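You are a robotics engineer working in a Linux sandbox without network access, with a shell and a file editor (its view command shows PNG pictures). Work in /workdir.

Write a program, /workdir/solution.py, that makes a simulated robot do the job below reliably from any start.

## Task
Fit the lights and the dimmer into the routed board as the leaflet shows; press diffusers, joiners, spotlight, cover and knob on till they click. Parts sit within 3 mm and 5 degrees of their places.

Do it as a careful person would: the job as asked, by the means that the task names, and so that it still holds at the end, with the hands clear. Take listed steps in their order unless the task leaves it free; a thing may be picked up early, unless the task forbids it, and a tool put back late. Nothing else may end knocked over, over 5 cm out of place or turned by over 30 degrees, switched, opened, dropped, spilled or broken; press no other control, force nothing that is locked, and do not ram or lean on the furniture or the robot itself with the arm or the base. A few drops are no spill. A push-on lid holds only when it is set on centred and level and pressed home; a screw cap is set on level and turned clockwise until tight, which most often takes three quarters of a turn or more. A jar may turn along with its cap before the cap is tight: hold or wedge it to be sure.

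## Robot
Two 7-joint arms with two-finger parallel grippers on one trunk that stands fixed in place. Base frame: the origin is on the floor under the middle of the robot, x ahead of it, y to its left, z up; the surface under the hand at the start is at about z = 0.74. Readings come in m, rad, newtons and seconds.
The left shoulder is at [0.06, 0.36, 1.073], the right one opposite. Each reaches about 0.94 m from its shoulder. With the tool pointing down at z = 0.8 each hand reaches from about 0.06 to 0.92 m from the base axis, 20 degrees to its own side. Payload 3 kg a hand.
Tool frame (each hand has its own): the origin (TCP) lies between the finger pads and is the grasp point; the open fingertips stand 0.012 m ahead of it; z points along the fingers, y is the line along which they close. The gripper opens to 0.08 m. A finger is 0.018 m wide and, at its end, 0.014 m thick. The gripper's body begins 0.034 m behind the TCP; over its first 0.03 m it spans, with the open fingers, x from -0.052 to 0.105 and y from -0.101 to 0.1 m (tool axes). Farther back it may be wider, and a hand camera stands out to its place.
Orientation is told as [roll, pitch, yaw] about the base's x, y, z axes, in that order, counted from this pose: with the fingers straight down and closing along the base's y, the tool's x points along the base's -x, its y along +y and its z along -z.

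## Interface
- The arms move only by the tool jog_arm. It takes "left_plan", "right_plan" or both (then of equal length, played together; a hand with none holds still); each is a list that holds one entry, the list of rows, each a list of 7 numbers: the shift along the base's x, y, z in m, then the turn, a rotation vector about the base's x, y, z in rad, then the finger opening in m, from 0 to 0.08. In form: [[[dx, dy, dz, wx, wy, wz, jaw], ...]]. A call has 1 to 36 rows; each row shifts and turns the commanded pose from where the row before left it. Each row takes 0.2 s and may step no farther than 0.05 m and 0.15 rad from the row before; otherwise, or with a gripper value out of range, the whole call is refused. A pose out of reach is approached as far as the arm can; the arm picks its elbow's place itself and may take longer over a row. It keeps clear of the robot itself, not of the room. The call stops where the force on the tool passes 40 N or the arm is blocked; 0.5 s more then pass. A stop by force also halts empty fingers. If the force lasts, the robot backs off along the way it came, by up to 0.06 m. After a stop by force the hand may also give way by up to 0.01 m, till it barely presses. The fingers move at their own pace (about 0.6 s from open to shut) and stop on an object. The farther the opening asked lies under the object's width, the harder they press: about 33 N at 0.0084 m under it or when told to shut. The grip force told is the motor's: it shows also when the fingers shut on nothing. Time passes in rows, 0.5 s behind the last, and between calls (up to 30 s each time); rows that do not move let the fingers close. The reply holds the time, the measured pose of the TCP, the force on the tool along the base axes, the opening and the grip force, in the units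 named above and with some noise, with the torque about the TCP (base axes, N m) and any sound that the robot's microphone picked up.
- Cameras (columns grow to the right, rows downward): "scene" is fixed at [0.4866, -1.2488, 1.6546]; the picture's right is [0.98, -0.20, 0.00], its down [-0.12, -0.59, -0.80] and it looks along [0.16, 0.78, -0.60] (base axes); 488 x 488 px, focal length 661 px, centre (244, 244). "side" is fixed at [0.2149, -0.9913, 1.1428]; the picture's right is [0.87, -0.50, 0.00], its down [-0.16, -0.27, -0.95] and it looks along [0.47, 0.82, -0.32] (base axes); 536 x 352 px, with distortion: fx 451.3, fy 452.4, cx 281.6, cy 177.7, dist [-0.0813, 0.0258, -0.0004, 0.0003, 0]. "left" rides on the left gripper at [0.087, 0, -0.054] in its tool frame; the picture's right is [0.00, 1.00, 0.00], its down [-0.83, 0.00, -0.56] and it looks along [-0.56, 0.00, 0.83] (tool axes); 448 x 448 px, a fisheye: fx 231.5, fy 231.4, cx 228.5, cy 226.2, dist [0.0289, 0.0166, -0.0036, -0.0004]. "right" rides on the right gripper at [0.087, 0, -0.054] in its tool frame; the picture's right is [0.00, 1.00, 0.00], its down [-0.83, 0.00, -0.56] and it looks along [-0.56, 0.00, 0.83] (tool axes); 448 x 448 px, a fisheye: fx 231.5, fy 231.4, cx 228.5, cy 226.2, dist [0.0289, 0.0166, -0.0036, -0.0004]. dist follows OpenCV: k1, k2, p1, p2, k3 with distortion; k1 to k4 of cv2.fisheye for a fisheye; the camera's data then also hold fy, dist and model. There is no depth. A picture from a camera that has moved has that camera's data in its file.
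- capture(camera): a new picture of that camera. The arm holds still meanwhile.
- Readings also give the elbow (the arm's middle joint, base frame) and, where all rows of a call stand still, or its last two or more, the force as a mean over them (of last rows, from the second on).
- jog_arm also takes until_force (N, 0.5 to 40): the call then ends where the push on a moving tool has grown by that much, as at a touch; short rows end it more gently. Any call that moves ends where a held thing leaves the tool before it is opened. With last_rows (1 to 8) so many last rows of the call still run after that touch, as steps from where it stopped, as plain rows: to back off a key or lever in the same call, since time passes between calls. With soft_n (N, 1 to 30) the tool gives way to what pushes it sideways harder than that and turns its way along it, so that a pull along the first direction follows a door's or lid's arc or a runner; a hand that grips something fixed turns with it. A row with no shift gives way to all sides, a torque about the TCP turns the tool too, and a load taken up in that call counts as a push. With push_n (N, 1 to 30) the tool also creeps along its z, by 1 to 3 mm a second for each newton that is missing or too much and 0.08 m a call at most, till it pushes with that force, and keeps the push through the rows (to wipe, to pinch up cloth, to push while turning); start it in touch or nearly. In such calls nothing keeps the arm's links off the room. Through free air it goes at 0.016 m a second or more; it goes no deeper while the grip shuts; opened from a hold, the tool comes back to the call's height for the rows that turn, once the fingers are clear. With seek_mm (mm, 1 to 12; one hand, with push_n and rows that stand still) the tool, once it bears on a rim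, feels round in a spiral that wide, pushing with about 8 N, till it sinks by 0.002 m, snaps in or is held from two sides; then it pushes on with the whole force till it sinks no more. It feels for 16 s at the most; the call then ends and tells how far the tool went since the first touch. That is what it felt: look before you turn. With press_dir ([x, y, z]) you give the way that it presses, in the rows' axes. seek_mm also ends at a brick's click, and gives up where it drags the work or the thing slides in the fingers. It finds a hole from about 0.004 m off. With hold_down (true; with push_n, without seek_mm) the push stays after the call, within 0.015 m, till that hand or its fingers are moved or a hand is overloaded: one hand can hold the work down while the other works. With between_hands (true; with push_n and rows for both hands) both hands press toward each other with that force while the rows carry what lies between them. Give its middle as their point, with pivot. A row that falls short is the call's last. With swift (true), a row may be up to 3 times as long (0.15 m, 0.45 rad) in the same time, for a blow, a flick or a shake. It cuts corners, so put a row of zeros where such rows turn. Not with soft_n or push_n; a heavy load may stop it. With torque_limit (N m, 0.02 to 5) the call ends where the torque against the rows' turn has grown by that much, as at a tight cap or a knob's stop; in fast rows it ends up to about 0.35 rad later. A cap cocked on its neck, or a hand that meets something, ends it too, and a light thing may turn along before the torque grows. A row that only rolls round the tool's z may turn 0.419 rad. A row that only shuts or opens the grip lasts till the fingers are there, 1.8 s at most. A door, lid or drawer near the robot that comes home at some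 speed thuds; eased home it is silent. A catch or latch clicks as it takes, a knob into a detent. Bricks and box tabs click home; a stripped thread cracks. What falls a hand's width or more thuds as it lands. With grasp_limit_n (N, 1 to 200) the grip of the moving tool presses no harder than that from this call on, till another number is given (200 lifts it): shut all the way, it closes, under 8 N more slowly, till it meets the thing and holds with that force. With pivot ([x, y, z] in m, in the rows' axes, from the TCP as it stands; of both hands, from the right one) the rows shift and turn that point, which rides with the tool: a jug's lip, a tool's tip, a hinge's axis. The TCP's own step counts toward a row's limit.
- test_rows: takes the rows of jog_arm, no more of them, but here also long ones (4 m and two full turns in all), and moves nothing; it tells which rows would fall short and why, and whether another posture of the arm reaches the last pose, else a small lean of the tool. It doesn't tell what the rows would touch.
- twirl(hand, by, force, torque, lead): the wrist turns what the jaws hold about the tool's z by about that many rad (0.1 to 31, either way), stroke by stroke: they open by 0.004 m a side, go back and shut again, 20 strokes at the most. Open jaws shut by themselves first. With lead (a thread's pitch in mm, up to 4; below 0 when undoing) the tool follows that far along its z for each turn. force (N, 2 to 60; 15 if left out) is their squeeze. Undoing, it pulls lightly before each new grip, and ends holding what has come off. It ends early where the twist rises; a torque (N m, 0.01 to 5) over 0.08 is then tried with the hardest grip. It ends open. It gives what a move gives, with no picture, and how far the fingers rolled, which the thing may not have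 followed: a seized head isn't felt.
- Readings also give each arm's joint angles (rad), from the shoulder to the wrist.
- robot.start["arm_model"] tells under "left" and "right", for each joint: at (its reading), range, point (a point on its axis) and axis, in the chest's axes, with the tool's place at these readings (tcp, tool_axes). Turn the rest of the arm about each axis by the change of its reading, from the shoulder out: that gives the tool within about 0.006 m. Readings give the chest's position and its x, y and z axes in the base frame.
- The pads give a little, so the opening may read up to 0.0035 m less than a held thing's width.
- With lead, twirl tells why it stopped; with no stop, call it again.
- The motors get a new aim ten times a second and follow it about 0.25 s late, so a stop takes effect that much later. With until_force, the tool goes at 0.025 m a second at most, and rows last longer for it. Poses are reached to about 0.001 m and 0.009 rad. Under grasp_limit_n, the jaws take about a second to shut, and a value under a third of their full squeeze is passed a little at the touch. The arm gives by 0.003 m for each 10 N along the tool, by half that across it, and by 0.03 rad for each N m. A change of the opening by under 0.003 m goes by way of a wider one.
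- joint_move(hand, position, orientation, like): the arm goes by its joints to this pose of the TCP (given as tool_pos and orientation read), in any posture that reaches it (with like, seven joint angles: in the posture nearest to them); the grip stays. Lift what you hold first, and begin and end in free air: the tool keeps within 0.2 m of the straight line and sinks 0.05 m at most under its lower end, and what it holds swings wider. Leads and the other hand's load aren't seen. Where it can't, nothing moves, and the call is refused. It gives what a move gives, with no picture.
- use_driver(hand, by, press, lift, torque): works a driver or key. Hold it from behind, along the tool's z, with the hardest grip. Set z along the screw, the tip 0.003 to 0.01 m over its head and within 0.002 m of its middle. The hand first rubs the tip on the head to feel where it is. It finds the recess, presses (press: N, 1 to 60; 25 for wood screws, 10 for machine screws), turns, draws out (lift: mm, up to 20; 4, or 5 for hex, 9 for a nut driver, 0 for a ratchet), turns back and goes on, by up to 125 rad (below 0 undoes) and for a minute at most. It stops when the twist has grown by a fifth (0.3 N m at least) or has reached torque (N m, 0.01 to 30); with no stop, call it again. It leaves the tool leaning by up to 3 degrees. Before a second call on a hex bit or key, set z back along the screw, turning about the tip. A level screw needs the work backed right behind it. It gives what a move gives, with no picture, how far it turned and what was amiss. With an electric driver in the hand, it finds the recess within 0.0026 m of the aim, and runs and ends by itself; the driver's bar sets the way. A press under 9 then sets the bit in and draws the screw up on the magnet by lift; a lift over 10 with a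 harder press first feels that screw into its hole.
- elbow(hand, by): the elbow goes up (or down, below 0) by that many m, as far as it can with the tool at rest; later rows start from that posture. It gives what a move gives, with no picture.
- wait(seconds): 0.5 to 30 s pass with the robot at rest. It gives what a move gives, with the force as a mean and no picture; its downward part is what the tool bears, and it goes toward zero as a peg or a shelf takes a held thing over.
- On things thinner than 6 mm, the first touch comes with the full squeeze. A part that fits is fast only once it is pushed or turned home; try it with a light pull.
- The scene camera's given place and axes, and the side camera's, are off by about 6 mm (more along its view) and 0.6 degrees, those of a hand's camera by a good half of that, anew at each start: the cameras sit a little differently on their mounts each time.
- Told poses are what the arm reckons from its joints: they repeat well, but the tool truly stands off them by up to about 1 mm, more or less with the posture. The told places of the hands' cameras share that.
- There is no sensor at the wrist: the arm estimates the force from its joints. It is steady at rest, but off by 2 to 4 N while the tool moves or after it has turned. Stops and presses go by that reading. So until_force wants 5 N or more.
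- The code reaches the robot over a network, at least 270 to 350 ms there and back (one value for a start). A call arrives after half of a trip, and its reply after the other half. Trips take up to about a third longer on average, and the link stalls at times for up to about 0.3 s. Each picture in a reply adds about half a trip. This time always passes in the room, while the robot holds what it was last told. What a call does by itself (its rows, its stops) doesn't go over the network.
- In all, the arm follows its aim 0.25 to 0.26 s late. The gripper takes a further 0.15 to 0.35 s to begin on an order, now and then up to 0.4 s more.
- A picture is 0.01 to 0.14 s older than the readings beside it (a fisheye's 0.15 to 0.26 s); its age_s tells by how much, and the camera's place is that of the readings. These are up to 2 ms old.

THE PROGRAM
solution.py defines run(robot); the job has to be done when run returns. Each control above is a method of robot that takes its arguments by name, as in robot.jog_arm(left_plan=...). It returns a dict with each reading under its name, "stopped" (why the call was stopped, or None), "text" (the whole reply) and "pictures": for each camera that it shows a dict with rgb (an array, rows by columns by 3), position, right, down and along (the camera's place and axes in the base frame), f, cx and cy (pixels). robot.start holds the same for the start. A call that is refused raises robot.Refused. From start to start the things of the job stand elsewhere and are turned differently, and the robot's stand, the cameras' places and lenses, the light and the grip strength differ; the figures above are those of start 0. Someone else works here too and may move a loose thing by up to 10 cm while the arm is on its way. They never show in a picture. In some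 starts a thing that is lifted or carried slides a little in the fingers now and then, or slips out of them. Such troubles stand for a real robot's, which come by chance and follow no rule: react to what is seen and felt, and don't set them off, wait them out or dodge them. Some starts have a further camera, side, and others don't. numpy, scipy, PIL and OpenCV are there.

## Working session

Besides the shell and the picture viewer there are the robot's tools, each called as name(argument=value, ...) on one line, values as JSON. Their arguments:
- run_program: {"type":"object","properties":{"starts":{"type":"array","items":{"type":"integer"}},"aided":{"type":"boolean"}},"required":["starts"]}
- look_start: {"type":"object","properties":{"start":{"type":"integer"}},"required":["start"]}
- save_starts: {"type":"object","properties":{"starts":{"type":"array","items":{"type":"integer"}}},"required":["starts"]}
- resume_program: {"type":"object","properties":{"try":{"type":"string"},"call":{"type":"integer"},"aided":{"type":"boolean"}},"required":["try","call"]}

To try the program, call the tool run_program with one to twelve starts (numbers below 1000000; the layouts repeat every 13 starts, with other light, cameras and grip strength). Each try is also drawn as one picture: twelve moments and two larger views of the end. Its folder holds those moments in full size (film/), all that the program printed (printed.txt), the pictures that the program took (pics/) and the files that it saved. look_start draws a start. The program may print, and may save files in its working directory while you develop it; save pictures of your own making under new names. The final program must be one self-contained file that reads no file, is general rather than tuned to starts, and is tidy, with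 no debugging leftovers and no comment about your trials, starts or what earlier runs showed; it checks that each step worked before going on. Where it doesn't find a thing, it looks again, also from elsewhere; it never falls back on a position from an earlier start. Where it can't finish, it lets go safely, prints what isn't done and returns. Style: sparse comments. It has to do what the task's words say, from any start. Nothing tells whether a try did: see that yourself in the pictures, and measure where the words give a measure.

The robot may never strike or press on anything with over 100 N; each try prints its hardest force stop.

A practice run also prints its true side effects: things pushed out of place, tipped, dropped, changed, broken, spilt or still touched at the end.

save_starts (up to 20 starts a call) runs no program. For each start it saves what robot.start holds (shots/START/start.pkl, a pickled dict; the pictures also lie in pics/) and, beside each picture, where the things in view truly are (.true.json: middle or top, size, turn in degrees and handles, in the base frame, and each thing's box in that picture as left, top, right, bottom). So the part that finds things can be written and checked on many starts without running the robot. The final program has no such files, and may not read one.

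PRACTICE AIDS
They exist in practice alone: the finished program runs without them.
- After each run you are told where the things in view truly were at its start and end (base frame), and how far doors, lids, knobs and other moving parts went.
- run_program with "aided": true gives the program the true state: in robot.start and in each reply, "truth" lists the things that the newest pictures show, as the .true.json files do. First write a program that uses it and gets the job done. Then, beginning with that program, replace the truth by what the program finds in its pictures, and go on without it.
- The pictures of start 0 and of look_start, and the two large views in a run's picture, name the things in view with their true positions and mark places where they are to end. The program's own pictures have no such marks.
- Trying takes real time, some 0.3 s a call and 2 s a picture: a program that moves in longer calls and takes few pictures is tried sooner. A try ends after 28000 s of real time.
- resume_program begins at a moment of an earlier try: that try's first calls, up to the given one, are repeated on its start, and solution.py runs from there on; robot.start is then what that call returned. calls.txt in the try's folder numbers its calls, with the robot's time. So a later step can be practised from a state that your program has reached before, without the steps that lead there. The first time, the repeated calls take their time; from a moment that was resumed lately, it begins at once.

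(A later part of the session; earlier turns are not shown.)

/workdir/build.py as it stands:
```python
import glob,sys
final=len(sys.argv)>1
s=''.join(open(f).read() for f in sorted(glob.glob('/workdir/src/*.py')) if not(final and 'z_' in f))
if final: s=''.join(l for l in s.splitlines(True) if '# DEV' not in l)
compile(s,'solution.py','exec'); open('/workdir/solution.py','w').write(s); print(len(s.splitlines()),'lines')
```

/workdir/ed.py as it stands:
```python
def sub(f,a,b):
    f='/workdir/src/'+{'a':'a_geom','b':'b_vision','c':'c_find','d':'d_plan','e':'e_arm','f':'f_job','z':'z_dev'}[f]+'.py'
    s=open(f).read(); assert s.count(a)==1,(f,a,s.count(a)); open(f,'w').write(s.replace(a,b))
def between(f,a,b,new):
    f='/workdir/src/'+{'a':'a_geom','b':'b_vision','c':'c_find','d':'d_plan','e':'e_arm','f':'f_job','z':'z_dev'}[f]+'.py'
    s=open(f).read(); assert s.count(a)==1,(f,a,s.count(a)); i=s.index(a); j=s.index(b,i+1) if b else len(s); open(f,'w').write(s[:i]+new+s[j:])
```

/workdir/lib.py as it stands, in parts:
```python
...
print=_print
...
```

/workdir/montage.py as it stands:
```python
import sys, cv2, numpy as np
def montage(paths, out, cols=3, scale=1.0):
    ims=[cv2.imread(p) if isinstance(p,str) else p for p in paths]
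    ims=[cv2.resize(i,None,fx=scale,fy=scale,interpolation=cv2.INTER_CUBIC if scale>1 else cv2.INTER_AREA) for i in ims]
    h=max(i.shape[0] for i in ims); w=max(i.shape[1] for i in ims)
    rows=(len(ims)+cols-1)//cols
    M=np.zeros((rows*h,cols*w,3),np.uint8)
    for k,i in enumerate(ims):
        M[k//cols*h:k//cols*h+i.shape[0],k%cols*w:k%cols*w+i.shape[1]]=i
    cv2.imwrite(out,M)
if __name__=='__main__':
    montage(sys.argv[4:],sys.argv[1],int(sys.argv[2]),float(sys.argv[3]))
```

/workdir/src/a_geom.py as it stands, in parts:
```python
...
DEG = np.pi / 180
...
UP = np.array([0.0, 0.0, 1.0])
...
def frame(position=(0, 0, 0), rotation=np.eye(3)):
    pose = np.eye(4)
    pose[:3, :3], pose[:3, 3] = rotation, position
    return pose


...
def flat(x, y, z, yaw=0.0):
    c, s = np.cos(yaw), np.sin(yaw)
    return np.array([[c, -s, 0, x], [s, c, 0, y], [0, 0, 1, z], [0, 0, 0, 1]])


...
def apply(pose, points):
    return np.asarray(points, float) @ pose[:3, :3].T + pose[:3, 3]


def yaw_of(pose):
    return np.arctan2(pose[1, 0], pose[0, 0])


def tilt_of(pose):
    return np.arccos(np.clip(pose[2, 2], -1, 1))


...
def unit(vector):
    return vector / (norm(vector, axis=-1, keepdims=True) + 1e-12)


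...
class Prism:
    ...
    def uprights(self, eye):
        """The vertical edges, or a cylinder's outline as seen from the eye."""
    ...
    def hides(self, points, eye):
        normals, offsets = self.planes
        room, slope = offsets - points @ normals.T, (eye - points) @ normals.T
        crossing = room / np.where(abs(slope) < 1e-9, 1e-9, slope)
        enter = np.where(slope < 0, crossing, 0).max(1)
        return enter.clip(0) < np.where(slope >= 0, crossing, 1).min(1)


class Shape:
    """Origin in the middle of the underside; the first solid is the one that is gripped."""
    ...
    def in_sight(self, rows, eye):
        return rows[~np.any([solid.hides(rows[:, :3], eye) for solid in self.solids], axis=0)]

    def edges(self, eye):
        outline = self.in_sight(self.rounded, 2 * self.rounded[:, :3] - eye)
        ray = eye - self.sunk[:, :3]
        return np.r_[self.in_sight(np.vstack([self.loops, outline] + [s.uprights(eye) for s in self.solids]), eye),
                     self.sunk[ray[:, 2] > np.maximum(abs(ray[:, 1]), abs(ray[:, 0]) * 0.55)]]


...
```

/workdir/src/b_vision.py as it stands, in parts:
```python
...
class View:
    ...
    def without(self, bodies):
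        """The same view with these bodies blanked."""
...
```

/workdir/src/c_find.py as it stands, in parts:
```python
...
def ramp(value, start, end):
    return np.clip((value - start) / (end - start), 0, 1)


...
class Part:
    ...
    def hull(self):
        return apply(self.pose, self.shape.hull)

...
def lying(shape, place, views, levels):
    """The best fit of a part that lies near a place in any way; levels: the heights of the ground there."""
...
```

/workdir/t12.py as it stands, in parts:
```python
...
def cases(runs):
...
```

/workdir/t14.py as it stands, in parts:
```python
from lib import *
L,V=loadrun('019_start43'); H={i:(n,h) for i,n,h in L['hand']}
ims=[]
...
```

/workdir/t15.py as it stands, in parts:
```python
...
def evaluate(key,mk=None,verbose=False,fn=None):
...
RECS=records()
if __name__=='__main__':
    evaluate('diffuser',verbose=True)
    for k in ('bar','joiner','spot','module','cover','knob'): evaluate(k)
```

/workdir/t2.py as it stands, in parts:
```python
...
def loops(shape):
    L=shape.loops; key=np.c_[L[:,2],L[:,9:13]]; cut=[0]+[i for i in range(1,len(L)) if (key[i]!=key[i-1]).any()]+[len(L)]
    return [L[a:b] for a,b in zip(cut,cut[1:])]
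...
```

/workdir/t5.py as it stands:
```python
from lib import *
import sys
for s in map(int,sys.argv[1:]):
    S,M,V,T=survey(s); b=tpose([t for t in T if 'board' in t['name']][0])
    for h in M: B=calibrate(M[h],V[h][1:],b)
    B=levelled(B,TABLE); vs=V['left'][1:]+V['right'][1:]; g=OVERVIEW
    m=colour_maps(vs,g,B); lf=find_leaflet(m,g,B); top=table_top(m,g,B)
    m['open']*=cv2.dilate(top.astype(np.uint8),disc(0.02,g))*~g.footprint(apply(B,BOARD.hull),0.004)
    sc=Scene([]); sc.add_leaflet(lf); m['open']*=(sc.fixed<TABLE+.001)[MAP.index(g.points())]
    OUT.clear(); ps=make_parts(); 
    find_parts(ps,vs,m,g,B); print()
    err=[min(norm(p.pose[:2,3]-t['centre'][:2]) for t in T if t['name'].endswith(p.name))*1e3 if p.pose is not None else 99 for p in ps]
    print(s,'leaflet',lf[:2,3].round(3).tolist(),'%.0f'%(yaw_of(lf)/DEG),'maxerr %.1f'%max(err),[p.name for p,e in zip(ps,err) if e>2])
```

View /workdir/v/a.png

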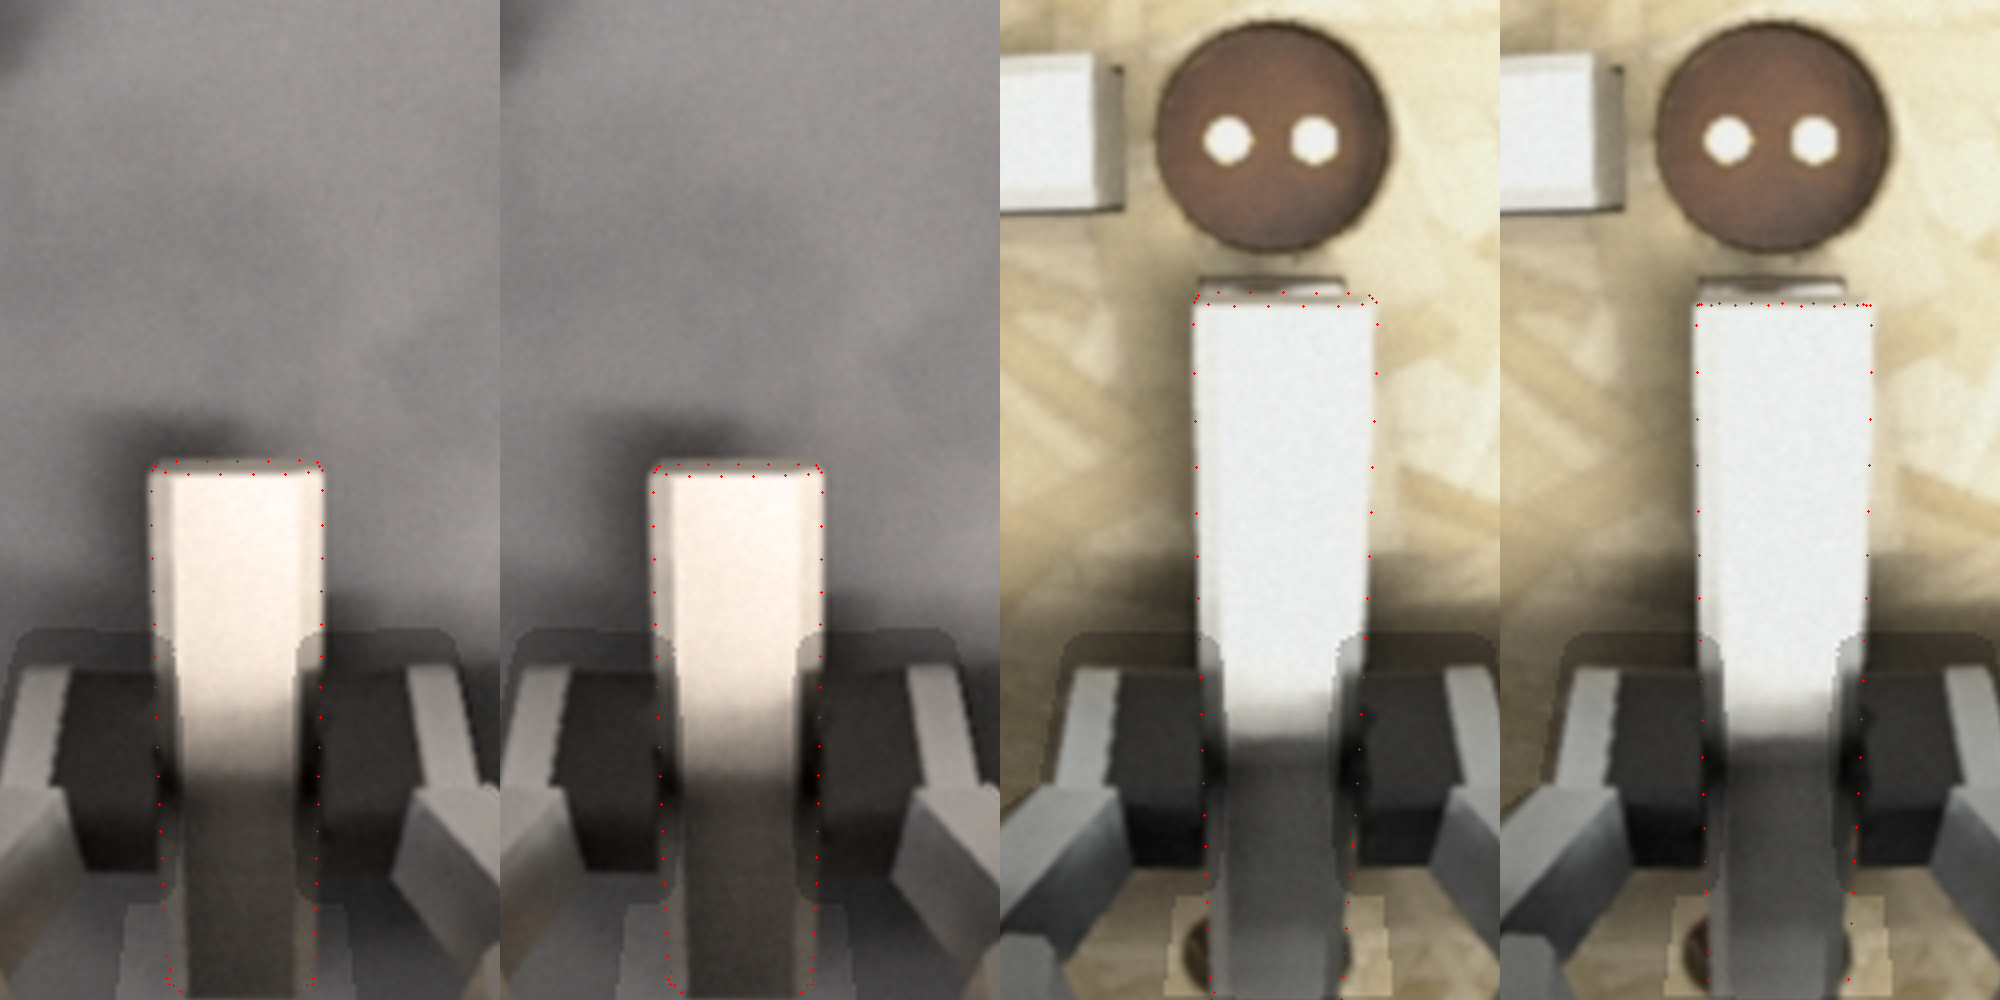

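```bash
cd /workdir && cat t12.py t13.py && python - <<'EOF'
from t15 import *
import t15,lib
t15.RECS[:]=[x for x in RECS if not (x[0]=='014_start30' and (x[1] in (16,17,48,52,69,70,71) or 86<x[1]<93)) and not (x[0],x[1]) in [('018_start40',46),('019_start40',37),('019_start43',42),('019_start43',62),('019_start43',62)]]
old=Shape.edges
def mk(fore,graze):
    def edges(self,eye):
        rows=old(self,eye); ray=unit(eye-rows[:,:3])
        if fore: rows[:,12]*=ramp(norm(np.cross(ray,rows[:,3:6]),axis=1),.1,.6)
        if graze:
            inside=rows[:,:3]-rows[:,6:9]*0.0012
            hid=np.any([s.hides(inside+ray*0.0,eye) for s in self.solids],axis=0)
            rows[:,12]*=np.where(hid,ramp((ray*rows[:,6:9]).sum(1),0.05,graze),1)
        return rows[rows[:,12]>0]
    return edges
for f,g in ((0,0),(1,0),(1,.35)):
    Shape.edges=mk(f,g); print('---',f,g)
    for k in ('diffuser','bar','joiner','spot','module','cover','knob'): evaluate(k)
EOF
```

```text
from lib import *
import sys
def cases(runs):
    for r in runs:
        L,V=loadrun(r)
        for d in L['lost']:
            if not isinstance(d,dict): continue
            vs=[V[i] for i in d['views']]; p=PARTS[d['name']]
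            ts=[t for v in vs for t in v.truth or [] if t['name'].endswith(d['name'])]
            t=min(ts,key=lambda t:norm(np.array(t['centre'][:2])-d['place'][:2,3]),default=None)
            real=t is not None and norm(np.array(t['centre'][:2])-d['place'][:2,3])<0.03
            yield r,d,vs,p,(t if real else None),V
if __name__=='__main__':
  for r,d,vs,p,t,V in cases(sys.argv[1:]):
    sh=p.shape; out=[]
    pts=apply(d['pose'],sh.middle+0.6*(sh.skin-sh.middle))
    cols=[]
    for v in vs:
        grey=table_colour(v.rgb+4,v.open*1.0)
        c,w=from_above(v,pts[None]); cols.append(np.log(c/grey)[w>0])
    cols=np.vstack(cols); hue=cols-cols.mean(1,keepdims=True)
    if t:
      for rest in sh.rests():
        s2=Shape.__new__(Shape); s2.__dict__=dict(sh.__dict__); s2.rests=lambda:[rest]
        fs=[lying(s2,d['place'],vs,[l],d['bodies']) for l in d['levels']]; f=max(fs,key=lambda f:f.evidence)
        out.append('%d: %.0f %.2f'%(tilt_of(rest)/DEG,f.evidence,f.support))
    print(d['views'][0],d['name'],t and t['tilt'],'|',' | '.join(out),' ptp',np.percentile(np.ptp(hue,axis=1),[25,50,75]),np.median(cols,0))
from t12 import *
for r,d,vs,p,t,V in cases(sys.argv[1:]):
    if t is None and d['views'][0] not in (123,265,269,273): continue
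    t0=time.time(); place=d['place']
    f=lying(p.shape,place,vs[:1] if 0 else [V[d['views'][0]-1]],d['levels'],d['bodies'])
    if t and norm(apply(f.pose,p.shape.middle)[:2]-place[:2,3])<0.04: place=frame(np.r_[apply(f.pose,p.shape.middle)[:2],place[2,3]],flat(0,0,0,yaw_of(f.pose) if p.shape.slim else yaw_of(place))[:3,:3])
    f=lying(p.shape,place,vs,d['levels'],d['bodies'])
    c=apply(f.pose,UP*p.shape.hull[:,2].max()/2)
    inner = apply(f.pose, 0.4 * p.shape.middle + 0.6 * p.shape.skin)
    col=np.median(np.vstack([np.log(c_ / table_colour(v.rgb + 4, v.open))[w > 0] for v in vs for c_, w in [from_above(v, inner[None])]]),0)
    e=(c-t['centre'])*1e3 if t else np.zeros(3)
    bad=t and (norm(e)>3 or abs(t['tilt']-tilt_of(f.pose)/DEG)>5)
    print(r,d['views'][0],p.name,'%s/%.0f'%(t and t['tilt'],tilt_of(f.pose)/DEG),e.round(1),'sup %.2f ev %.0f'%(f.support,f.evidence),col if 'knob' in p.name else '','%.1fs'%(time.time()-t0),'BAD' if bad else '')
--- 0 0
diffuser 31 slid mean [-0.51 -0.33  0.33  0.6 ] sd [0.59 0.36 1.11 1.43] | used mean [-0.43 -0.32  0.27  0.3 ] sd [0.55 0.35 0.67 1.05] max [1.48 0.98 3.16 5.5 ] sup [0.78 0.8 ]
bar 27 slid mean [-0.72 -0.19 -0.88  0.78] sd [0.75 0.49 0.67 0.68] | used mean [-0.51 -0.2  -0.52  0.34] sd [0.62 0.48 0.6  0.55] max [1.75 1.12 1.81 2.05] sup [0.65 0.68]
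joiner 27 slid mean [-0.58 -0.21 -0.    0.08] sd [0.7  0.48 0.53 0.89] | used mean [-0.61 -0.2  -0.08 -0.11] sd [0.64 0.47 0.42 0.81] max [1.84 1.11 1.21 3.45] sup [0.7  0.71]
spot 9 slid mean [-0.67 -0.04  0.71  0.78] sd [0.62 0.27 0.27 0.28] | used mean [-1.03 -0.03  0.25  0.27] sd [0.66 0.28 0.19 0.29] max [2.45 0.52 0.49 0.67] sup [0.8  0.82]
module 13 slid mean [-0.43 -0.05  0.42  0.51] sd [0.46 0.49 0.52 0.52] | used mean [-0.51 -0.05  0.28  0.29] sd [0.43 0.49 0.37 0.34] max [1.26 1.04 0.8  0.85] sup [0.7  0.71]
cover 6 slid mean [ 0.14 -0.3   0.36  0.7 ] sd [0.39 0.33 0.28 0.6 ] | used mean [ 0.08 -0.28  0.21  0.45] sd [0.42 0.32 0.31 0.17] max [0.76 0.78 0.86 0.71] sup [0.68 0.69]
knob 11 slid mean [-0.28  0.02  0.3   1.02] sd [0.92 0.33 1.38 3.19] | used mean [-0.14  0.06  0.54 -0.14] sd [0.4  0.33 0.49 0.94] max [0.8  0.62 1.37 1.89] sup [0.82 0.88]
--- 1 0
diffuser 31 slid mean [-0.29 -0.33  0.34  0.67] sd [0.9  0.35 0.98 1.4 ] | used mean [-0.41 -0.32  0.27  0.29] sd [0.55 0.35 0.64 0.99] max [1.47 0.99 2.99 5.11] sup [0.79 0.82]
bar 27 slid mean [-0.75 -0.2  -0.89  0.83] sd [0.74 0.49 0.67 0.7 ] | used mean [-0.52 -0.2  -0.52  0.38] sd [0.62 0.48 0.6  0.62] max [1.78 1.13 1.83 2.09] sup [0.65 0.68]
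joiner 27 slid mean [-0.59 -0.22 -0.03  0.06] sd [0.69 0.48 0.48 0.94] | used mean [-0.61 -0.2  -0.08 -0.12] sd [0.64 0.47 0.43 0.87] max [1.92 1.11 1.31 3.79] sup [0.7  0.71]
spot 9 slid mean [-0.66 -0.04  0.71  0.78] sd [0.61 0.28 0.27 0.28] | used mean [-1.03 -0.03  0.25  0.27] sd [0.66 0.28 0.19 0.29] max [2.46 0.52 0.49 0.67] sup [0.8  0.82]
module 13 slid mean [-0.37 -0.05  0.52  0.56] sd [0.44 0.49 0.48 0.57] | used mean [-0.48 -0.05  0.32  0.28] sd [0.44 0.49 0.38 0.36] max [1.24 1.04 0.96 0.85] sup [0.7  0.72]
cover 6 slid mean [ 0.13 -0.3   0.34  0.68] sd [0.39 0.32 0.27 0.59] | used mean [ 0.07 -0.28  0.2   0.44] sd [0.43 0.32 0.31 0.17] max [0.8  0.78 0.85 0.71] sup [0.67 0.68]
knob 11 slid mean [-0.25  0.02  0.32  1.25] sd [0.92 0.33 1.4  3.18] | used mean [-0.38  0.05  0.17  0.69] sd [0.91 0.32 1.38 3.27] max [ 2.98  0.62  3.93 10.55] sup [0.82 0.89]
--- 1 0.35
diffuser 31 slid mean [-0.18 -0.31 -0.    0.4 ] sd [0.84 0.36 0.59 1.01] | used mean [-0.34 -0.31  0.17  0.12] sd [0.52 0.35 0.44 0.43] max [1.41 1.03 1.1  0.98] sup [0.85 0.88]
bar 27 slid mean [-0.69 -0.19 -0.97  0.99] sd [0.89 0.49 0.73 0.79] | used mean [-0.56 -0.19 -0.75  0.58] sd [0.72 0.49 0.75 0.83] max [2.18 1.1  2.16 3.14] sup [0.72 0.77]
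joiner 27 slid mean [-0.65 -0.22 -0.37  0.36] sd [1.08 0.48 1.19 1.91] | used mean [-0.72 -0.2  -0.39 -0.2 ] sd [0.8  0.47 0.96 1.3 ] max [2.88 1.1  3.57 5.83] sup [0.66 0.69]
spot 9 slid mean [-0.71 -0.04  0.65  0.71] sd [0.61 0.28 0.28 0.26] | used mean [-1.05 -0.03  0.23  0.26] sd [0.66 0.28 0.19 0.29] max [2.49 0.52 0.46 0.65] sup [0.82 0.84]
module 13 slid mean [-0.25 -0.06  0.69  0.67] sd [0.41 0.5  0.45 0.64] | used mean [-0.44 -0.05  0.36  0.27] sd [0.45 0.49 0.39 0.39] max [1.2  1.05 1.1  0.86] sup [0.75 0.77]
cover 6 slid mean [ 0.07 -0.31  0.25  0.58] sd [0.42 0.32 0.23 0.52] | used mean [ 0.02 -0.28  0.15  0.44] sd [0.48 0.32 0.33 0.18] max [0.94 0.79 0.85 0.72] sup [0.67 0.68]
knob 11 slid mean [-0.03  0.04  0.59  0.2 ] sd [0.37 0.33 0.62 1.14] | used mean [-0.11  0.05  0.5   0.02] sd [0.41 0.33 0.63 1.1 ] max [0.82 0.63 1.39 1.88] sup [0.83 0.9 ]
```

```bash
cd /workdir && python - <<'EOF'
from ed import *
sub('a','''        ray = eye - self.sunk[:, :3]
        return np.r_[self.in_sight(np.vstack([self.loops, outline] + [s.uprights(eye) for s in self.solids]), eye),
''','''        ray = unit(eye - self.loops[:, :3])
        grazing = ((self.loops[:, 2] - self.middle[2]) * ray[:, 2] < 0) & ((ray * self.loops[:, 6:9]).sum(1) < GRAZE)
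        rows = np.vstack([self.loops[~grazing], outline] + [s.uprights(eye) for s in self.solids])
        ray = eye - self.sunk[:, :3]
        return np.r_[self.in_sight(rows[norm(np.cross(unit(eye - rows[:, :3]), rows[:, 3:6]), axis=1) > FORE], eye),
''')
EOF
cat >> t15.py <<'EOF'
def clean(): RECS[:]=[x for x in RECS if not (x[0]=='014_start30' and (x[1] in (16,17,48,52,69,70,71) or 86<x[1]<93)) and not (x[0],x[1]) in [('018_start40',46),('019_start40',37),('019_start43',42),('019_start43',62),('019_start43',62)]]
EOF
python - <<'EOF'
from t15 import *
import lib; clean()
for f,g in ((0,.15),(0,.25),(.25,.15),(.3,.25)):
    lib.FORE,lib.GRAZE=f,g; print('---',f,g)
    for k in ('diffuser','bar','joiner','spot','module','cover','knob'): evaluate(k)
EOF
```

```text
--- 0 0.15
diffuser 31 slid mean [-0.34 -0.31  0.18  0.52] sd [0.86 0.36 0.79 1.12] | used mean [-0.43 -0.32  0.23  0.21] sd [0.54 0.35 0.53 0.69] max [1.45 0.98 2.06 3.1 ] sup [0.79 0.81]
bar 27 slid mean [-0.72 -0.2  -0.88  0.72] sd [0.76 0.49 0.66 0.66] | used mean [-0.52 -0.2  -0.51  0.31] sd [0.63 0.48 0.58 0.5 ] max [1.76 1.12 1.75 1.65] sup [0.65 0.69]
joiner 27 slid mean [-0.58 -0.21 -0.01  0.02] sd [0.72 0.48 0.52 1.03] | used mean [-0.59 -0.2  -0.05 -0.15] sd [0.71 0.47 0.53 0.96] max [2.08 1.1  1.49 4.41] sup [0.69 0.72]
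spot 9 slid mean [-0.72 -0.04  0.65  0.71] sd [0.62 0.27 0.28 0.26] | used mean [-1.05 -0.03  0.23  0.26] sd [0.66 0.28 0.19 0.29] max [2.49 0.52 0.46 0.66] sup [0.82 0.84]
module 13 slid mean [-0.43 -0.05  0.42  0.51] sd [0.46 0.49 0.52 0.52] | used mean [-0.51 -0.05  0.28  0.29] sd [0.43 0.49 0.37 0.34] max [1.26 1.04 0.8  0.85] sup [0.7  0.71]
cover 6 slid mean [ 0.14 -0.3   0.36  0.7 ] sd [0.39 0.33 0.28 0.6 ] | used mean [ 0.08 -0.28  0.21  0.45] sd [0.42 0.32 0.31 0.17] max [0.76 0.78 0.86 0.71] sup [0.68 0.69]
knob 11 slid mean [-0.06  0.03  0.55  0.13] sd [0.39 0.33 0.68 1.08] | used mean [-0.17  0.05  0.42 -0.11] sd [0.42 0.33 0.71 0.96] max [0.8  0.62 1.37 1.89] sup [0.83 0.9 ]
--- 0 0.25
diffuser 31 slid mean [-0.35 -0.31  0.18  0.52] sd [0.84 0.36 0.77 1.16] | used mean [-0.43 -0.31  0.23  0.21] sd [0.54 0.35 0.53 0.69] max [1.45 0.98 2.03 3.11] sup [0.79 0.81]
bar 27 slid mean [-0.71 -0.2  -0.89  0.7 ] sd [0.76 0.49 0.67 0.64] | used mean [-0.51 -0.2  -0.53  0.27] sd [0.63 0.48 0.61 0.43] max [1.76 1.12 1.86 1.65] sup [0.65 0.69]
joiner 27 slid mean [-0.61 -0.21 -0.04  0.04] sd [0.69 0.47 0.49 1.03] | used mean [-0.6  -0.2  -0.05 -0.15] sd [0.69 0.47 0.51 0.96] max [1.97 1.1  1.4  4.37] sup [0.69 0.72]
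spot 9 slid mean [-0.8  -0.04  0.55  0.6 ] sd [0.63 0.28 0.27 0.25] | used mean [-1.08 -0.02  0.21  0.25] sd [0.66 0.28 0.19 0.29] max [2.52 0.52 0.44 0.64] sup [0.84 0.85]
module 13 slid mean [-0.43 -0.06  0.41  0.51] sd [0.47 0.5  0.53 0.52] | used mean [-0.51 -0.05  0.29  0.29] sd [0.43 0.49 0.37 0.34] max [1.26 1.04 0.8  0.85] sup [0.7  0.71]
cover 6 slid mean [ 0.13 -0.3   0.34  0.67] sd [0.41 0.33 0.27 0.55] | used mean [ 0.06 -0.28  0.2   0.45] sd [0.45 0.32 0.32 0.18] max [0.86 0.78 0.86 0.72] sup [0.68 0.69]
knob 11 slid mean [-0.22  0.04  0.3   0.9 ] sd [0.88 0.33 1.52 2.74] | used mean [-0.09  0.07  0.59 -0.17] sd [0.4  0.33 0.44 1.08] max [0.83 0.64 1.41 1.88] sup [0.83 0.89]
--- 0.25 0.15
diffuser 31 slid mean [-0.22 -0.31  0.14  0.41] sd [0.87 0.36 0.64 1.01] | used mean [-0.37 -0.31  0.21  0.15] sd [0.52 0.35 0.46 0.47] max [1.45 0.98 1.34 0.99] sup [0.8  0.83]
bar 27 slid mean [-0.73 -0.2  -0.88  0.79] sd [0.74 0.49 0.66 0.69] | used mean [-0.54 -0.19 -0.56  0.42] sd [0.66 0.49 0.6  0.65] max [2.16 1.12 1.83 2.09] sup [0.65 0.69]
joiner 27 slid mean [-0.69 -0.22 -0.24  0.33] sd [0.63 0.47 1.02 1.6 ] | used mean [-0.7  -0.2  -0.27  0.16] sd [0.62 0.47 1.02 1.59] max [1.89 1.1  5.02 7.3 ] sup [0.7  0.73]
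spot 9 slid mean [-0.72 -0.04  0.65  0.71] sd [0.62 0.27 0.28 0.26] | used mean [-1.05 -0.03  0.23  0.26] sd [0.66 0.28 0.19 0.29] max [2.49 0.52 0.46 0.66] sup [0.82 0.84]
module 13 slid mean [-0.44 -0.05  0.41  0.5 ] sd [0.46 0.49 0.52 0.53] | used mean [-0.51 -0.05  0.29  0.29] sd [0.43 0.49 0.37 0.34] max [1.26 1.04 0.81 0.85] sup [0.7  0.71]
cover 6 slid mean [ 0.14 -0.3   0.35  0.7 ] sd [0.39 0.33 0.28 0.6 ] | used mean [ 0.08 -0.28  0.21  0.45] sd [0.42 0.32 0.31 0.17] max [0.76 0.78 0.86 0.71] sup [0.68 0.69]
knob 11 slid mean [-0.07  0.03  0.53  0.11] sd [0.4  0.33 0.71 1.07] | used mean [-0.18  0.05  0.41 -0.13] sd [0.44 0.33 0.74 0.95] max [0.8  0.62 1.42 1.89] sup [0.83 0.9 ]
--- 0.3 0.25
diffuser 31 slid mean [-0.33 -0.31  0.05  0.2 ] sd [0.56 0.36 0.5  0.49] | used mean [-0.36 -0.31  0.16  0.11] sd [0.52 0.35 0.41 0.44] max [1.45 0.98 1.1  0.99] sup [0.8  0.83]
bar 27 slid mean [-0.77 -0.2  -0.91  0.86] sd [0.74 0.49 0.7  0.73] | used mean [-0.53 -0.2  -0.52  0.39] sd [0.62 0.48 0.6  0.62] max [1.76 1.12 1.83 2.09] sup [0.65 0.69]
joiner 27 slid mean [-0.69 -0.22 -0.21  0.22] sd [0.57 0.47 0.73 1.19] | used mean [-0.67 -0.2  -0.21  0.04] sd [0.58 0.47 0.74 1.16] max [1.78 1.1  3.31 4.3 ] sup [0.7  0.72]
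spot 9 slid mean [-0.79 -0.04  0.56  0.61] sd [0.62 0.28 0.28 0.25] | used mean [-1.08 -0.02  0.21  0.25] sd [0.66 0.28 0.19 0.29] max [2.52 0.52 0.44 0.64] sup [0.84 0.85]
module 13 slid mean [-0.43 -0.06  0.42  0.51] sd [0.46 0.49 0.52 0.52] | used mean [-0.51 -0.05  0.29  0.29] sd [0.43 0.49 0.37 0.34] max [1.26 1.04 0.8  0.85] sup [0.7  0.71]
cover 6 slid mean [ 0.12 -0.3   0.32  0.65] sd [0.43 0.33 0.27 0.49] | used mean [ 0.05 -0.28  0.19  0.45] sd [0.48 0.32 0.33 0.17] max [0.94 0.78 0.86 0.7 ] sup [0.69 0.69]
knob 11 slid mean [-0.04  0.05  0.57  0.13] sd [0.41 0.33 0.72 1.08] | used mean [-0.12  0.06  0.46 -0.15] sd [0.44 0.33 0.72 1.09] max [0.83 0.64 1.41 1.88] sup [0.83 0.9 ]
```

```bash
cd /workdir && sed -i 's/< GRAZE)/< 0.25)/; s/> FORE\]/> 0.3]/' src/a_geom.py && cat > t13.py <<'EOF'
from t12 import *
bad=n=0
for r,d,vs,p,t,V in cases(sys.argv[2:]):
    if t is None: continue
    t0=time.time(); place=d['place']
    if 'bodies' in d:
        vs=[v.without(d['bodies']) for v in vs]
        f=lying(p.shape,place,[V[d['views'][0]-1].without(d['bodies'])],d['levels'])
        if norm(apply(f.pose,p.shape.middle)[:2]-place[:2,3])<0.04: place=frame(np.r_[apply(f.pose,p.shape.middle)[:2],place[2,3]],flat(0,0,0,yaw_of(f.pose) if p.shape.slim else yaw_of(place))[:3,:3])
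    else:
        for v,m in zip(vs,d['masks']): v.masks={3:cv2.imdecode(m,0)}
    f=lying(p.shape,place,vs,d['levels'])
    c=apply(f.pose,UP*p.shape.hull[:,2].max()/2)
    e=(c-t['centre'])*1e3
    b=norm(e)>3 or abs(t['tilt']-tilt_of(f.pose)/DEG)>5; bad+=b; n+=1
    if b or f.support<.5 or int(sys.argv[1]): print(r,d['views'][0],p.name,'%s/%.0f'%(t['tilt'],tilt_of(f.pose)/DEG),e.round(1),'sup %.2f ev %.0f'%(f.support,f.evidence),'%.1fs'%(time.time()-t0),'BAD' if b else '')
print(bad,'bad of',n)
EOF
export OMP_NUM_THREADS=1 OPENBLAS_NUM_THREADS=1; (python t13.py 0 016 019_start40 019_start43 > /tmp/o1.txt 2>&1 & python t13.py 0 017 019_start45 > /tmp/o2.txt 2>&1; wait); cat /tmp/o1.txt /tmp/o2.txt; (python t5.py 13 14 15 16 17 18 > /tmp/o1.txt & python t5.py 19 20 21 22 23 24 25 >/tmp/o2.txt; wait); cat /tmp/o1.txt /tmp/o2.txt | grep -v '^$' | sed 's/light //g; s/dimmer //g'
```

```text
016 58 spotlight 180/180 [-0.2  0.2 -0.3] sup 0.46 ev 16 1.5s 
0 bad of 27
017 116 long diffuser 48/0 [-1.6  1.  -0.9] sup 0.55 ev 99 0.5s BAD
1 bad of 22
long bar 0.72; long diffuser 0.9; medium bar 0.71; medium diffuser 0.93; short bar 0.73; short diffuser 0.82; spot0.82; cover 0.63; module 0.64; joiner 0.82; joiner 0.79; joiner 0.73; knob 0.84; 
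13 leaflet [0.942, -0.236] 10 maxerr 1.5 []
long bar 0.73; long diffuser 0.92; medium bar 0.78; medium diffuser 0.9; short bar 0.72; short diffuser 0.7; spot0.81; cover 0.9; module 0.82; joiner 0.83; joiner 0.78; joiner 0.78; knob 0.68; 
14 leaflet [0.934, -0.002] 0 maxerr 1.8 []
long bar 0.69; long diffuser 0.89; medium bar 0.77; medium diffuser 0.9; short bar 0.81; short diffuser 0.76; spot0.88; cover 0.6; module 0.66; joiner 0.75; joiner 0.72; joiner 0.64; knob 0.79; 
15 leaflet [0.93, -0.048] 0 maxerr 2.1 ['joiner']
long bar 0.68; long diffuser 0.78; medium bar 0.73; medium diffuser 0.8; short bar 0.77; short diffuser 0.85; spot0.95; cover 0.68; module 0.81; joiner 0.8; joiner 0.79; joiner 0.75; knob 0.81; 
16 leaflet [0.938, 0.094] 0 maxerr 0.8 []
long bar 0.76; long diffuser 0.88; medium bar 0.8; medium diffuser 0.79; short bar 0.84; short diffuser 0.71; spot0.83; cover 0.8; module 0.82; joiner 0.77; joiner 0.76; joiner 0.75; knob 0.83; 
17 leaflet [0.938, -0.086] 0 maxerr 1.0 []
long bar 0.71; long diffuser 0.78; medium bar 0.72; medium diffuser 0.78; short bar 0.73; short diffuser 0.86; spot0.84; cover 0.74; module 0.75; joiner 0.82; joiner 0.75; joiner 0.59; knob 0.7; 
18 leaflet [0.946, -0.036] -10 maxerr 1.4 []
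long bar 0.8; long diffuser 0.93; medium bar 0.81; medium diffuser 0.92; short bar 0.81; short diffuser 0.77; spot0.85; cover 0.69; module 0.79; joiner 0.83; joiner 0.74; joiner 0.74; knob 0.78; 
19 leaflet [0.916, -0.08] -12 maxerr 1.2 []
long bar 0.75; long diffuser 0.92; medium bar 0.83; medium diffuser 0.94; short bar 0.84; short diffuser 0.8; spot0.92; cover 0.53; module 0.77; joiner 0.82; joiner 0.76; joiner 0.67; knob 0.71; 
20 leaflet [0.932, -0.068] 8 maxerr 0.9 []
long bar 0.75; long diffuser 0.86; medium bar 0.85; medium diffuser 0.81; short bar 0.79; short diffuser 0.7; spot0.95; cover 0.72; module 0.77; joiner 0.82; joiner 0.75; joiner 0.75; knob 0.8; 
21 leaflet [0.962, -0.028] 14 maxerr 1.1 []
long bar 0.75; long diffuser 0.86; medium bar 0.79; medium diffuser 0.94; short bar 0.8; short diffuser 0.88; spot0.86; cover 0.9; module 0.74; joiner 0.79; joiner 0.76; joiner 0.59; knob 0.94; 
22 leaflet [0.936, 0.13] -10 maxerr 1.3 []
long bar 0.82; long diffuser 0.87; medium bar 0.8; medium diffuser 0.9; short bar 0.85; short diffuser 0.82; spot0.98; cover 0.74; module 0.75; joiner 0.75; joiner 0.6; joiner 0.52; knob 0.81; 
23 leaflet [0.95, 0.07] -4 maxerr 1.4 []
long bar 0.74; long diffuser 0.95; medium bar 0.69; medium diffuser 0.8; short bar 0.73; short diffuser 0.92; spot0.83; cover 0.71; module 0.67; joiner 0.8; joiner 0.63; joiner 0.27; knob 0.85; 
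24 leaflet [0.93, -0.078] 0 maxerr 99.0 ['joiner']
long bar 0.74; long diffuser 0.88; medium bar 0.71; medium diffuser 0.78; short bar 0.78; short diffuser 0.68; spot0.89; cover 0.79; module 0.75; joiner 0.84; joiner 0.8; joiner 0.7; knob 0.85; 
25 leaflet [0.96, -0.014] 12 maxerr 1.2 []
```

```bash
cd /workdir && python build.py
```

```text
2136 lines
```

run_program(starts=[39,41,42,44,46,47], aided=true)

```text
start 39: the program ran to its end; ended at 799 s after 357 calls; force stops 0; side effects: none; picture: runs/020_start39/film.png
truly, at the start (base frame, m): routed board middle [0.783, -0.09, 0.752], turned 85.0 degrees; long light bar middle [0.759, 0.119, 0.748], turned -1.0 degrees; medium light bar middle [0.736, 0.27, 0.748], turned 32.0 degrees; short light bar middle [0.615, 0.293, 0.748], turned 25.0 degrees; dimmer module middle [0.636, -0.409, 0.759], turned 39.0 degrees; long diffuser middle [0.72, 0.189, 0.748], turned -8.0 degrees; medium diffuser middle [0.904, 0.3, 0.748], turned 32.0 degrees; short diffuser middle [0.606, 0.046, 0.748], turned -173.0 degrees; round joiner middle [0.694, -0.521, 0.751], turned -66.0 degrees; round joiner middle [0.867, -0.308, 0.751], turned -28.0 degrees; round joiner middle [0.815, -0.413, 0.751], turned 2.0 degrees; round spotlight middle [0.726, -0.35, 0.751], turned 83.0 degrees; dimmer cover middle [0.853, -0.484, 0.747], turned -50.0 degrees; dimmer knob middle [0.723, -0.608, 0.749], turned -108.0 degrees
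truly, at the end (base frame, m): routed board middle [0.779, -0.091, 0.752], turned 84.0 degrees; long light bar middle [0.709, -0.085, 0.762], turned 84.0 degrees; medium light bar middle [0.791, 0.033, 0.762], turned -6.0 degrees; short light bar middle [0.748, -0.213, 0.762], turned -6.0 degrees; dimmer module middle [0.822, -0.221, 0.773], turned 84.0 degrees; long diffuser middle [0.709, -0.085, 0.773], turned -96.0 degrees; medium diffuser middle [0.791, 0.033, 0.773], turned -6.0 degrees; short diffuser middle [0.748, -0.213, 0.773], turned 174.0 degrees; round joiner middle [0.697, -0.209, 0.765], turned -42.0 degrees; round joiner middle [0.861, 0.026, 0.765], turned -4.0 degrees; round joiner middle [0.721, 0.04, 0.765], turned 41.0 degrees; round spotlight middle [0.809, -0.094, 0.765], turned 107.0 degrees; dimmer cover middle [0.822, -0.221, 0.772], turned -6.0 degrees; dimmer knob middle [0.822, -0.221, 0.789], turned -68.0 degrees; black plug middle [0.658, -0.695, 0.747], turned 90.0 degrees; yellow plug middle [0.704, -0.705, 0.747], turned 90.0 degrees
all parts fitted

start 41: the program ran to its end; ended at 571 s after 272 calls; force stops 0; side effects: none; picture: runs/020_start41/film.png
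truly, at the start (base frame, m): routed board middle [0.74, -0.045, 0.752], turned 2.0 degrees; long light bar middle [0.769, 0.179, 0.748], turned 0.0 degrees; medium light bar middle [0.808, 0.285, 0.748], turned 0.0 degrees; short light bar middle [0.796, 0.124, 0.748], turned -10.0 degrees; dimmer module middle [0.665, -0.364, 0.759], turned -87.0 degrees; long diffuser middle [0.786, 0.238, 0.748], turned 1.0 degrees; medium diffuser middle [0.659, 0.304, 0.748], turned -177.0 degrees; short diffuser middle [0.605, 0.207, 0.748], turned 63.0 degrees; round joiner middle [0.935, -0.356, 0.751], turned 8.0 degrees; round joiner middle [0.66, -0.203, 0.751], turned -142.0 degrees; round joiner middle [0.828, -0.454, 0.751], turned -175.0 degrees; round spotlight middle [0.736, -0.21, 0.751], turned 100.0 degrees; dimmer cover middle [0.826, -0.308, 0.747], turned 76.0 degrees; dimmer knob middle [0.896, -0.233, 0.749], turned -21.0 degrees
truly, at the end (base frame, m): routed board middle [0.736, -0.043, 0.752], turned 2.0 degrees; long light bar middle [0.734, 0.027, 0.762], turned 2.0 degrees; medium light bar middle [0.861, -0.039, 0.762], turned -88.0 degrees; short light bar middle [0.611, -0.029, 0.762], turned 92.0 degrees; dimmer module middle [0.614, -0.103, 0.773], turned -88.0 degrees; long diffuser middle [0.734, 0.027, 0.773], turned 2.0 degrees; medium diffuser middle [0.861, -0.039, 0.773], turned -88.0 degrees; short diffuser middle [0.611, -0.029, 0.773], turned 92.0 degrees; round joiner middle [0.864, -0.109, 0.765], turned -49.0 degrees; round joiner middle [0.609, 0.023, 0.765], turned -122.0 degrees; round joiner middle [0.859, 0.031, 0.765], turned -128.0 degrees; round spotlight middle [0.737, -0.073, 0.766], turned 117.0 degrees; dimmer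 cover middle [0.614, -0.103, 0.772], turned 92.0 degrees; dimmer knob middle [0.614, -0.103, 0.789], turned -49.0 degrees; black plug middle [0.658, -0.645, 0.747], turned 90.0 degrees; yellow plug middle [0.704, -0.655, 0.747], turned 90.0 degrees
all parts fitted

start 42: the program ran to its end; ended at 736 s after 332 calls; force stops 0; side effects: none; picture: runs/020_start42/film.png
truly, at the start (base frame, m): routed board middle [0.787, 0.009, 0.752], turned -87.0 degrees; long light bar middle [0.803, 0.247, 0.748], turned 168.0 degrees; medium light bar middle [0.921, 0.4, 0.748], turned 177.0 degrees; short light bar middle [0.63, 0.268, 0.748], turned -162.0 degrees; dimmer module middle [0.763, -0.224, 0.759], turned -8.0 degrees; long diffuser middle [0.632, 0.09, 0.748], turned 85.0 degrees; medium diffuser middle [0.811, 0.344, 0.748], turned 116.0 degrees; short diffuser middle [0.638, 0.337, 0.748], turned 162.0 degrees; round joiner middle [0.593, -0.134, 0.751], turned 38.0 degrees; round joiner middle [0.656, -0.227, 0.751], turned -105.0 degrees; round joiner middle [0.635, -0.385, 0.751], turned 156.0 degrees; round spotlight middle [0.775, -0.329, 0.751], turned -152.0 degrees; dimmer cover middle [0.913, -0.338, 0.747], turned 108.0 degrees; dimmer knob middle [0.66, -0.282, 0.749], turned 126.0 degrees
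truly, at the end (base frame, m): routed board middle [0.785, 0.013, 0.752], turned -86.0 degrees; long light bar middle [0.855, 0.018, 0.762], turned 94.0 degrees; medium light bar middle [0.794, -0.111, 0.762], turned 4.0 degrees; short light bar middle [0.794, 0.139, 0.762], turned -176.0 degrees; dimmer module middle [0.72, 0.134, 0.773], turned 4.0 degrees; long diffuser middle [0.855, 0.018, 0.773], turned 94.0 degrees; medium diffuser middle [0.794, -0.111, 0.773], turned 4.0 degrees; short diffuser middle [0.794, 0.139, 0.773], turned -176.0 degrees; round joiner middle [0.846, 0.143, 0.765], turned 127.0 degrees; round joiner middle [0.724, -0.116, 0.765], turned -101.0 degrees; round joiner middle [0.864, -0.106, 0.765], turned 175.0 degrees; round spotlight middle [0.755, 0.011, 0.765], turned -122.0 degrees; dimmer cover middle [0.72, 0.134, 0.772], turned -176.0 degrees; dimmer knob middle [0.72, 0.134, 0.789], turned 160.0 degrees; black plug middle [0.658, -0.595, 0.747], turned 90.0 degrees; yellow plug middle [0.704, -0.605, 0.747], turned 90.0 degrees
all parts fitted

start 44: the program ran to its end; ended at 709 s after 315 calls; force stops 0; side effects: none; picture: runs/020_start44/film.png
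truly, at the start (base frame, m): routed board middle [0.776, -0.038, 0.752], turned -90.0 degrees; long light bar middle [0.878, 0.338, 0.748], turned 160.0 degrees; medium light bar middle [0.823, 0.165, 0.748], turned 5.0 degrees; short light bar middle [0.716, 0.373, 0.748], turned 65.0 degrees; dimmer module middle [0.764, -0.286, 0.759], turned -176.0 degrees; long diffuser middle [0.769, 0.206, 0.748], turned 2.0 degrees; medium diffuser middle [0.904, 0.221, 0.748], turned 91.0 degrees; short diffuser middle [0.651, 0.264, 0.748], turned 17.0 degrees; round joiner middle [0.626, -0.19, 0.751], turned -91.0 degrees; round joiner middle [0.6, -0.082, 0.751], turned -166.0 degrees; round joiner middle [0.678, -0.45, 0.751], turned 146.0 degrees; round spotlight middle [0.86, -0.265, 0.751], turned -137.0 degrees; dimmer cover middle [0.684, -0.348, 0.747], turned -5.0 degrees; dimmer knob middle [0.854, -0.455, 0.749], turned -126.0 degrees
truly, at the end (base frame, m): routed board middle [0.771, -0.039, 0.752], turned -90.0 degrees; long light bar middle [0.841, -0.039, 0.762], turned 90.0 degrees; medium light bar middle [0.77, -0.164, 0.762], turned 0.0 degrees; short light bar middle [0.789, 0.086, 0.762], turned 0.0 degrees; dimmer module middle [0.715, 0.086, 0.773], turned 180.0 degrees; long diffuser middle [0.841, -0.039, 0.773], turned -90.0 degrees; medium diffuser middle [0.77, -0.164, 0.773], turned 0.0 degrees; short diffuser middle [0.789, 0.086, 0.773], turned 0.0 degrees; round joiner middle [0.842, 0.086, 0.765], turned -62.0 degrees; round joiner middle [0.701, -0.163, 0.765], turned -166.0 degrees; round joiner middle [0.841, -0.164, 0.765], turned 176.0 degrees; round spotlight middle [0.741, -0.039, 0.765], turned -122.0 degrees; dimmer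 cover middle [0.715, 0.086, 0.772], turned 0.0 degrees; dimmer knob middle [0.715, 0.086, 0.789], turned -81.0 degrees; black plug middle [0.658, -0.645, 0.747], turned 90.0 degrees; yellow plug middle [0.704, -0.655, 0.747], turned 90.0 degrees
all parts fitted

start 46: the program ran to its end; ended at 720 s after 310 calls; force stops 0; side effects: none; picture: runs/020_start46/film.png
truly, at the start (base frame, m): routed board middle [0.778, -0.037, 0.752], turned -88.0 degrees; long light bar middle [0.721, 0.19, 0.748], turned -4.0 degrees; medium light bar middle [0.911, 0.297, 0.748], turned 34.0 degrees; short light bar middle [0.637, 0.308, 0.748], turned 107.0 degrees; dimmer module middle [0.769, -0.405, 0.759], turned 135.0 degrees; long diffuser middle [0.62, 0.014, 0.748], turned 90.0 degrees; medium diffuser middle [0.791, 0.258, 0.748], turned -173.0 degrees; short diffuser middle [0.781, 0.336, 0.748], turned 11.0 degrees; round joiner middle [0.659, -0.439, 0.751], turned -180.0 degrees; round joiner middle [0.62, -0.149, 0.751], turned -7.0 degrees; round joiner middle [0.615, -0.317, 0.751], turned -98.0 degrees; round spotlight middle [0.844, -0.31, 0.751], turned -136.0 degrees; dimmer cover middle [0.719, -0.326, 0.747], turned 104.0 degrees; dimmer knob middle [0.85, -0.432, 0.749], turned -94.0 degrees
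truly, at the end (base frame, m): routed board middle [0.775, -0.036, 0.752], turned -88.0 degrees; long light bar middle [0.844, -0.034, 0.762], turned -88.0 degrees; medium light bar middle [0.779, -0.161, 0.762], turned 2.0 degrees; short light bar middle [0.787, 0.089, 0.762], turned -178.0 degrees; dimmer module middle [0.713, 0.086, 0.773], turned -178.0 degrees; long diffuser middle [0.844, -0.034, 0.773], turned 92.0 degrees; medium diffuser middle [0.779, -0.161, 0.773], turned -178.0 degrees; short diffuser middle [0.787, 0.089, 0.773], turned 3.0 degrees; round joiner middle [0.84, 0.092, 0.765], turned -132.0 degrees; round joiner middle [0.71, -0.164, 0.765], turned -6.0 degrees; round joiner middle [0.85, -0.158, 0.765], turned -85.0 degrees; round spotlight middle [0.745, -0.037, 0.765], turned -104.0 degrees; dimmer cover middle [0.713, 0.086, 0.772], turned -177.0 degrees; dimmer knob middle [0.713, 0.086, 0.789], turned -47.0 degrees; black plug middle [0.658, -0.645, 0.747], turned 90.0 degrees; yellow plug middle [0.704, -0.655, 0.747], turned 90.0 degrees
all parts fitted

start 47: the program ran to its end; ended at 712 s after 316 calls; force stops 0; side effects: none; picture: runs/020_start47/film.png
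truly, at the start (base frame, m): routed board middle [0.756, -0.052, 0.752], turned 86.0 degrees; long light bar middle [0.788, 0.159, 0.748], turned 2.0 degrees; medium light bar middle [0.928, 0.304, 0.748], turned 93.0 degrees; short light bar middle [0.67, 0.402, 0.748], turned -166.0 degrees; dimmer module middle [0.765, -0.272, 0.759], turned 99.0 degrees; long diffuser middle [0.76, 0.217, 0.748], turned 6.0 degrees; medium diffuser middle [0.731, 0.337, 0.748], turned -175.0 degrees; short diffuser middle [0.63, 0.344, 0.748], turned 173.0 degrees; round joiner middle [0.67, -0.421, 0.751], turned -88.0 degrees; round joiner middle [0.913, -0.464, 0.751], turned 1.0 degrees; round joiner middle [0.738, -0.421, 0.751], turned 150.0 degrees; round spotlight middle [0.812, -0.344, 0.751], turned 3.0 degrees; dimmer cover middle [0.812, -0.422, 0.747], turned -91.0 degrees; dimmer knob middle [0.594, -0.3, 0.749], turned -129.0 degrees
truly, at the end (base frame, m): routed board middle [0.753, -0.053, 0.752], turned 86.0 degrees; long light bar middle [0.683, -0.048, 0.762], turned 86.0 degrees; medium light bar middle [0.76, 0.072, 0.762], turned -3.0 degrees; short light bar middle [0.727, -0.177, 0.762], turned 176.0 degrees; dimmer module middle [0.8, -0.182, 0.773], turned 176.0 degrees; long diffuser middle [0.683, -0.048, 0.773], turned -94.0 degrees; medium diffuser middle [0.76, 0.072, 0.773], turned 177.0 degrees; short diffuser middle [0.727, -0.177, 0.773], turned 176.0 degrees; round joiner middle [0.675, -0.174, 0.765], turned -61.0 degrees; round joiner middle [0.831, 0.067, 0.765], turned 43.0 degrees; round joiner middle [0.691, 0.076, 0.765], turned -169.0 degrees; round spotlight middle [0.783, -0.055, 0.765], turned 30.0 degrees; dimmer cover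 middle [0.8, -0.182, 0.772], turned -94.0 degrees; dimmer knob middle [0.8, -0.182, 0.789], turned -118.0 degrees; black plug middle [0.658, -0.645, 0.747], turned 90.0 degrees; yellow plug middle [0.704, -0.655, 0.747], turned 90.0 degrees
all parts fitted
```

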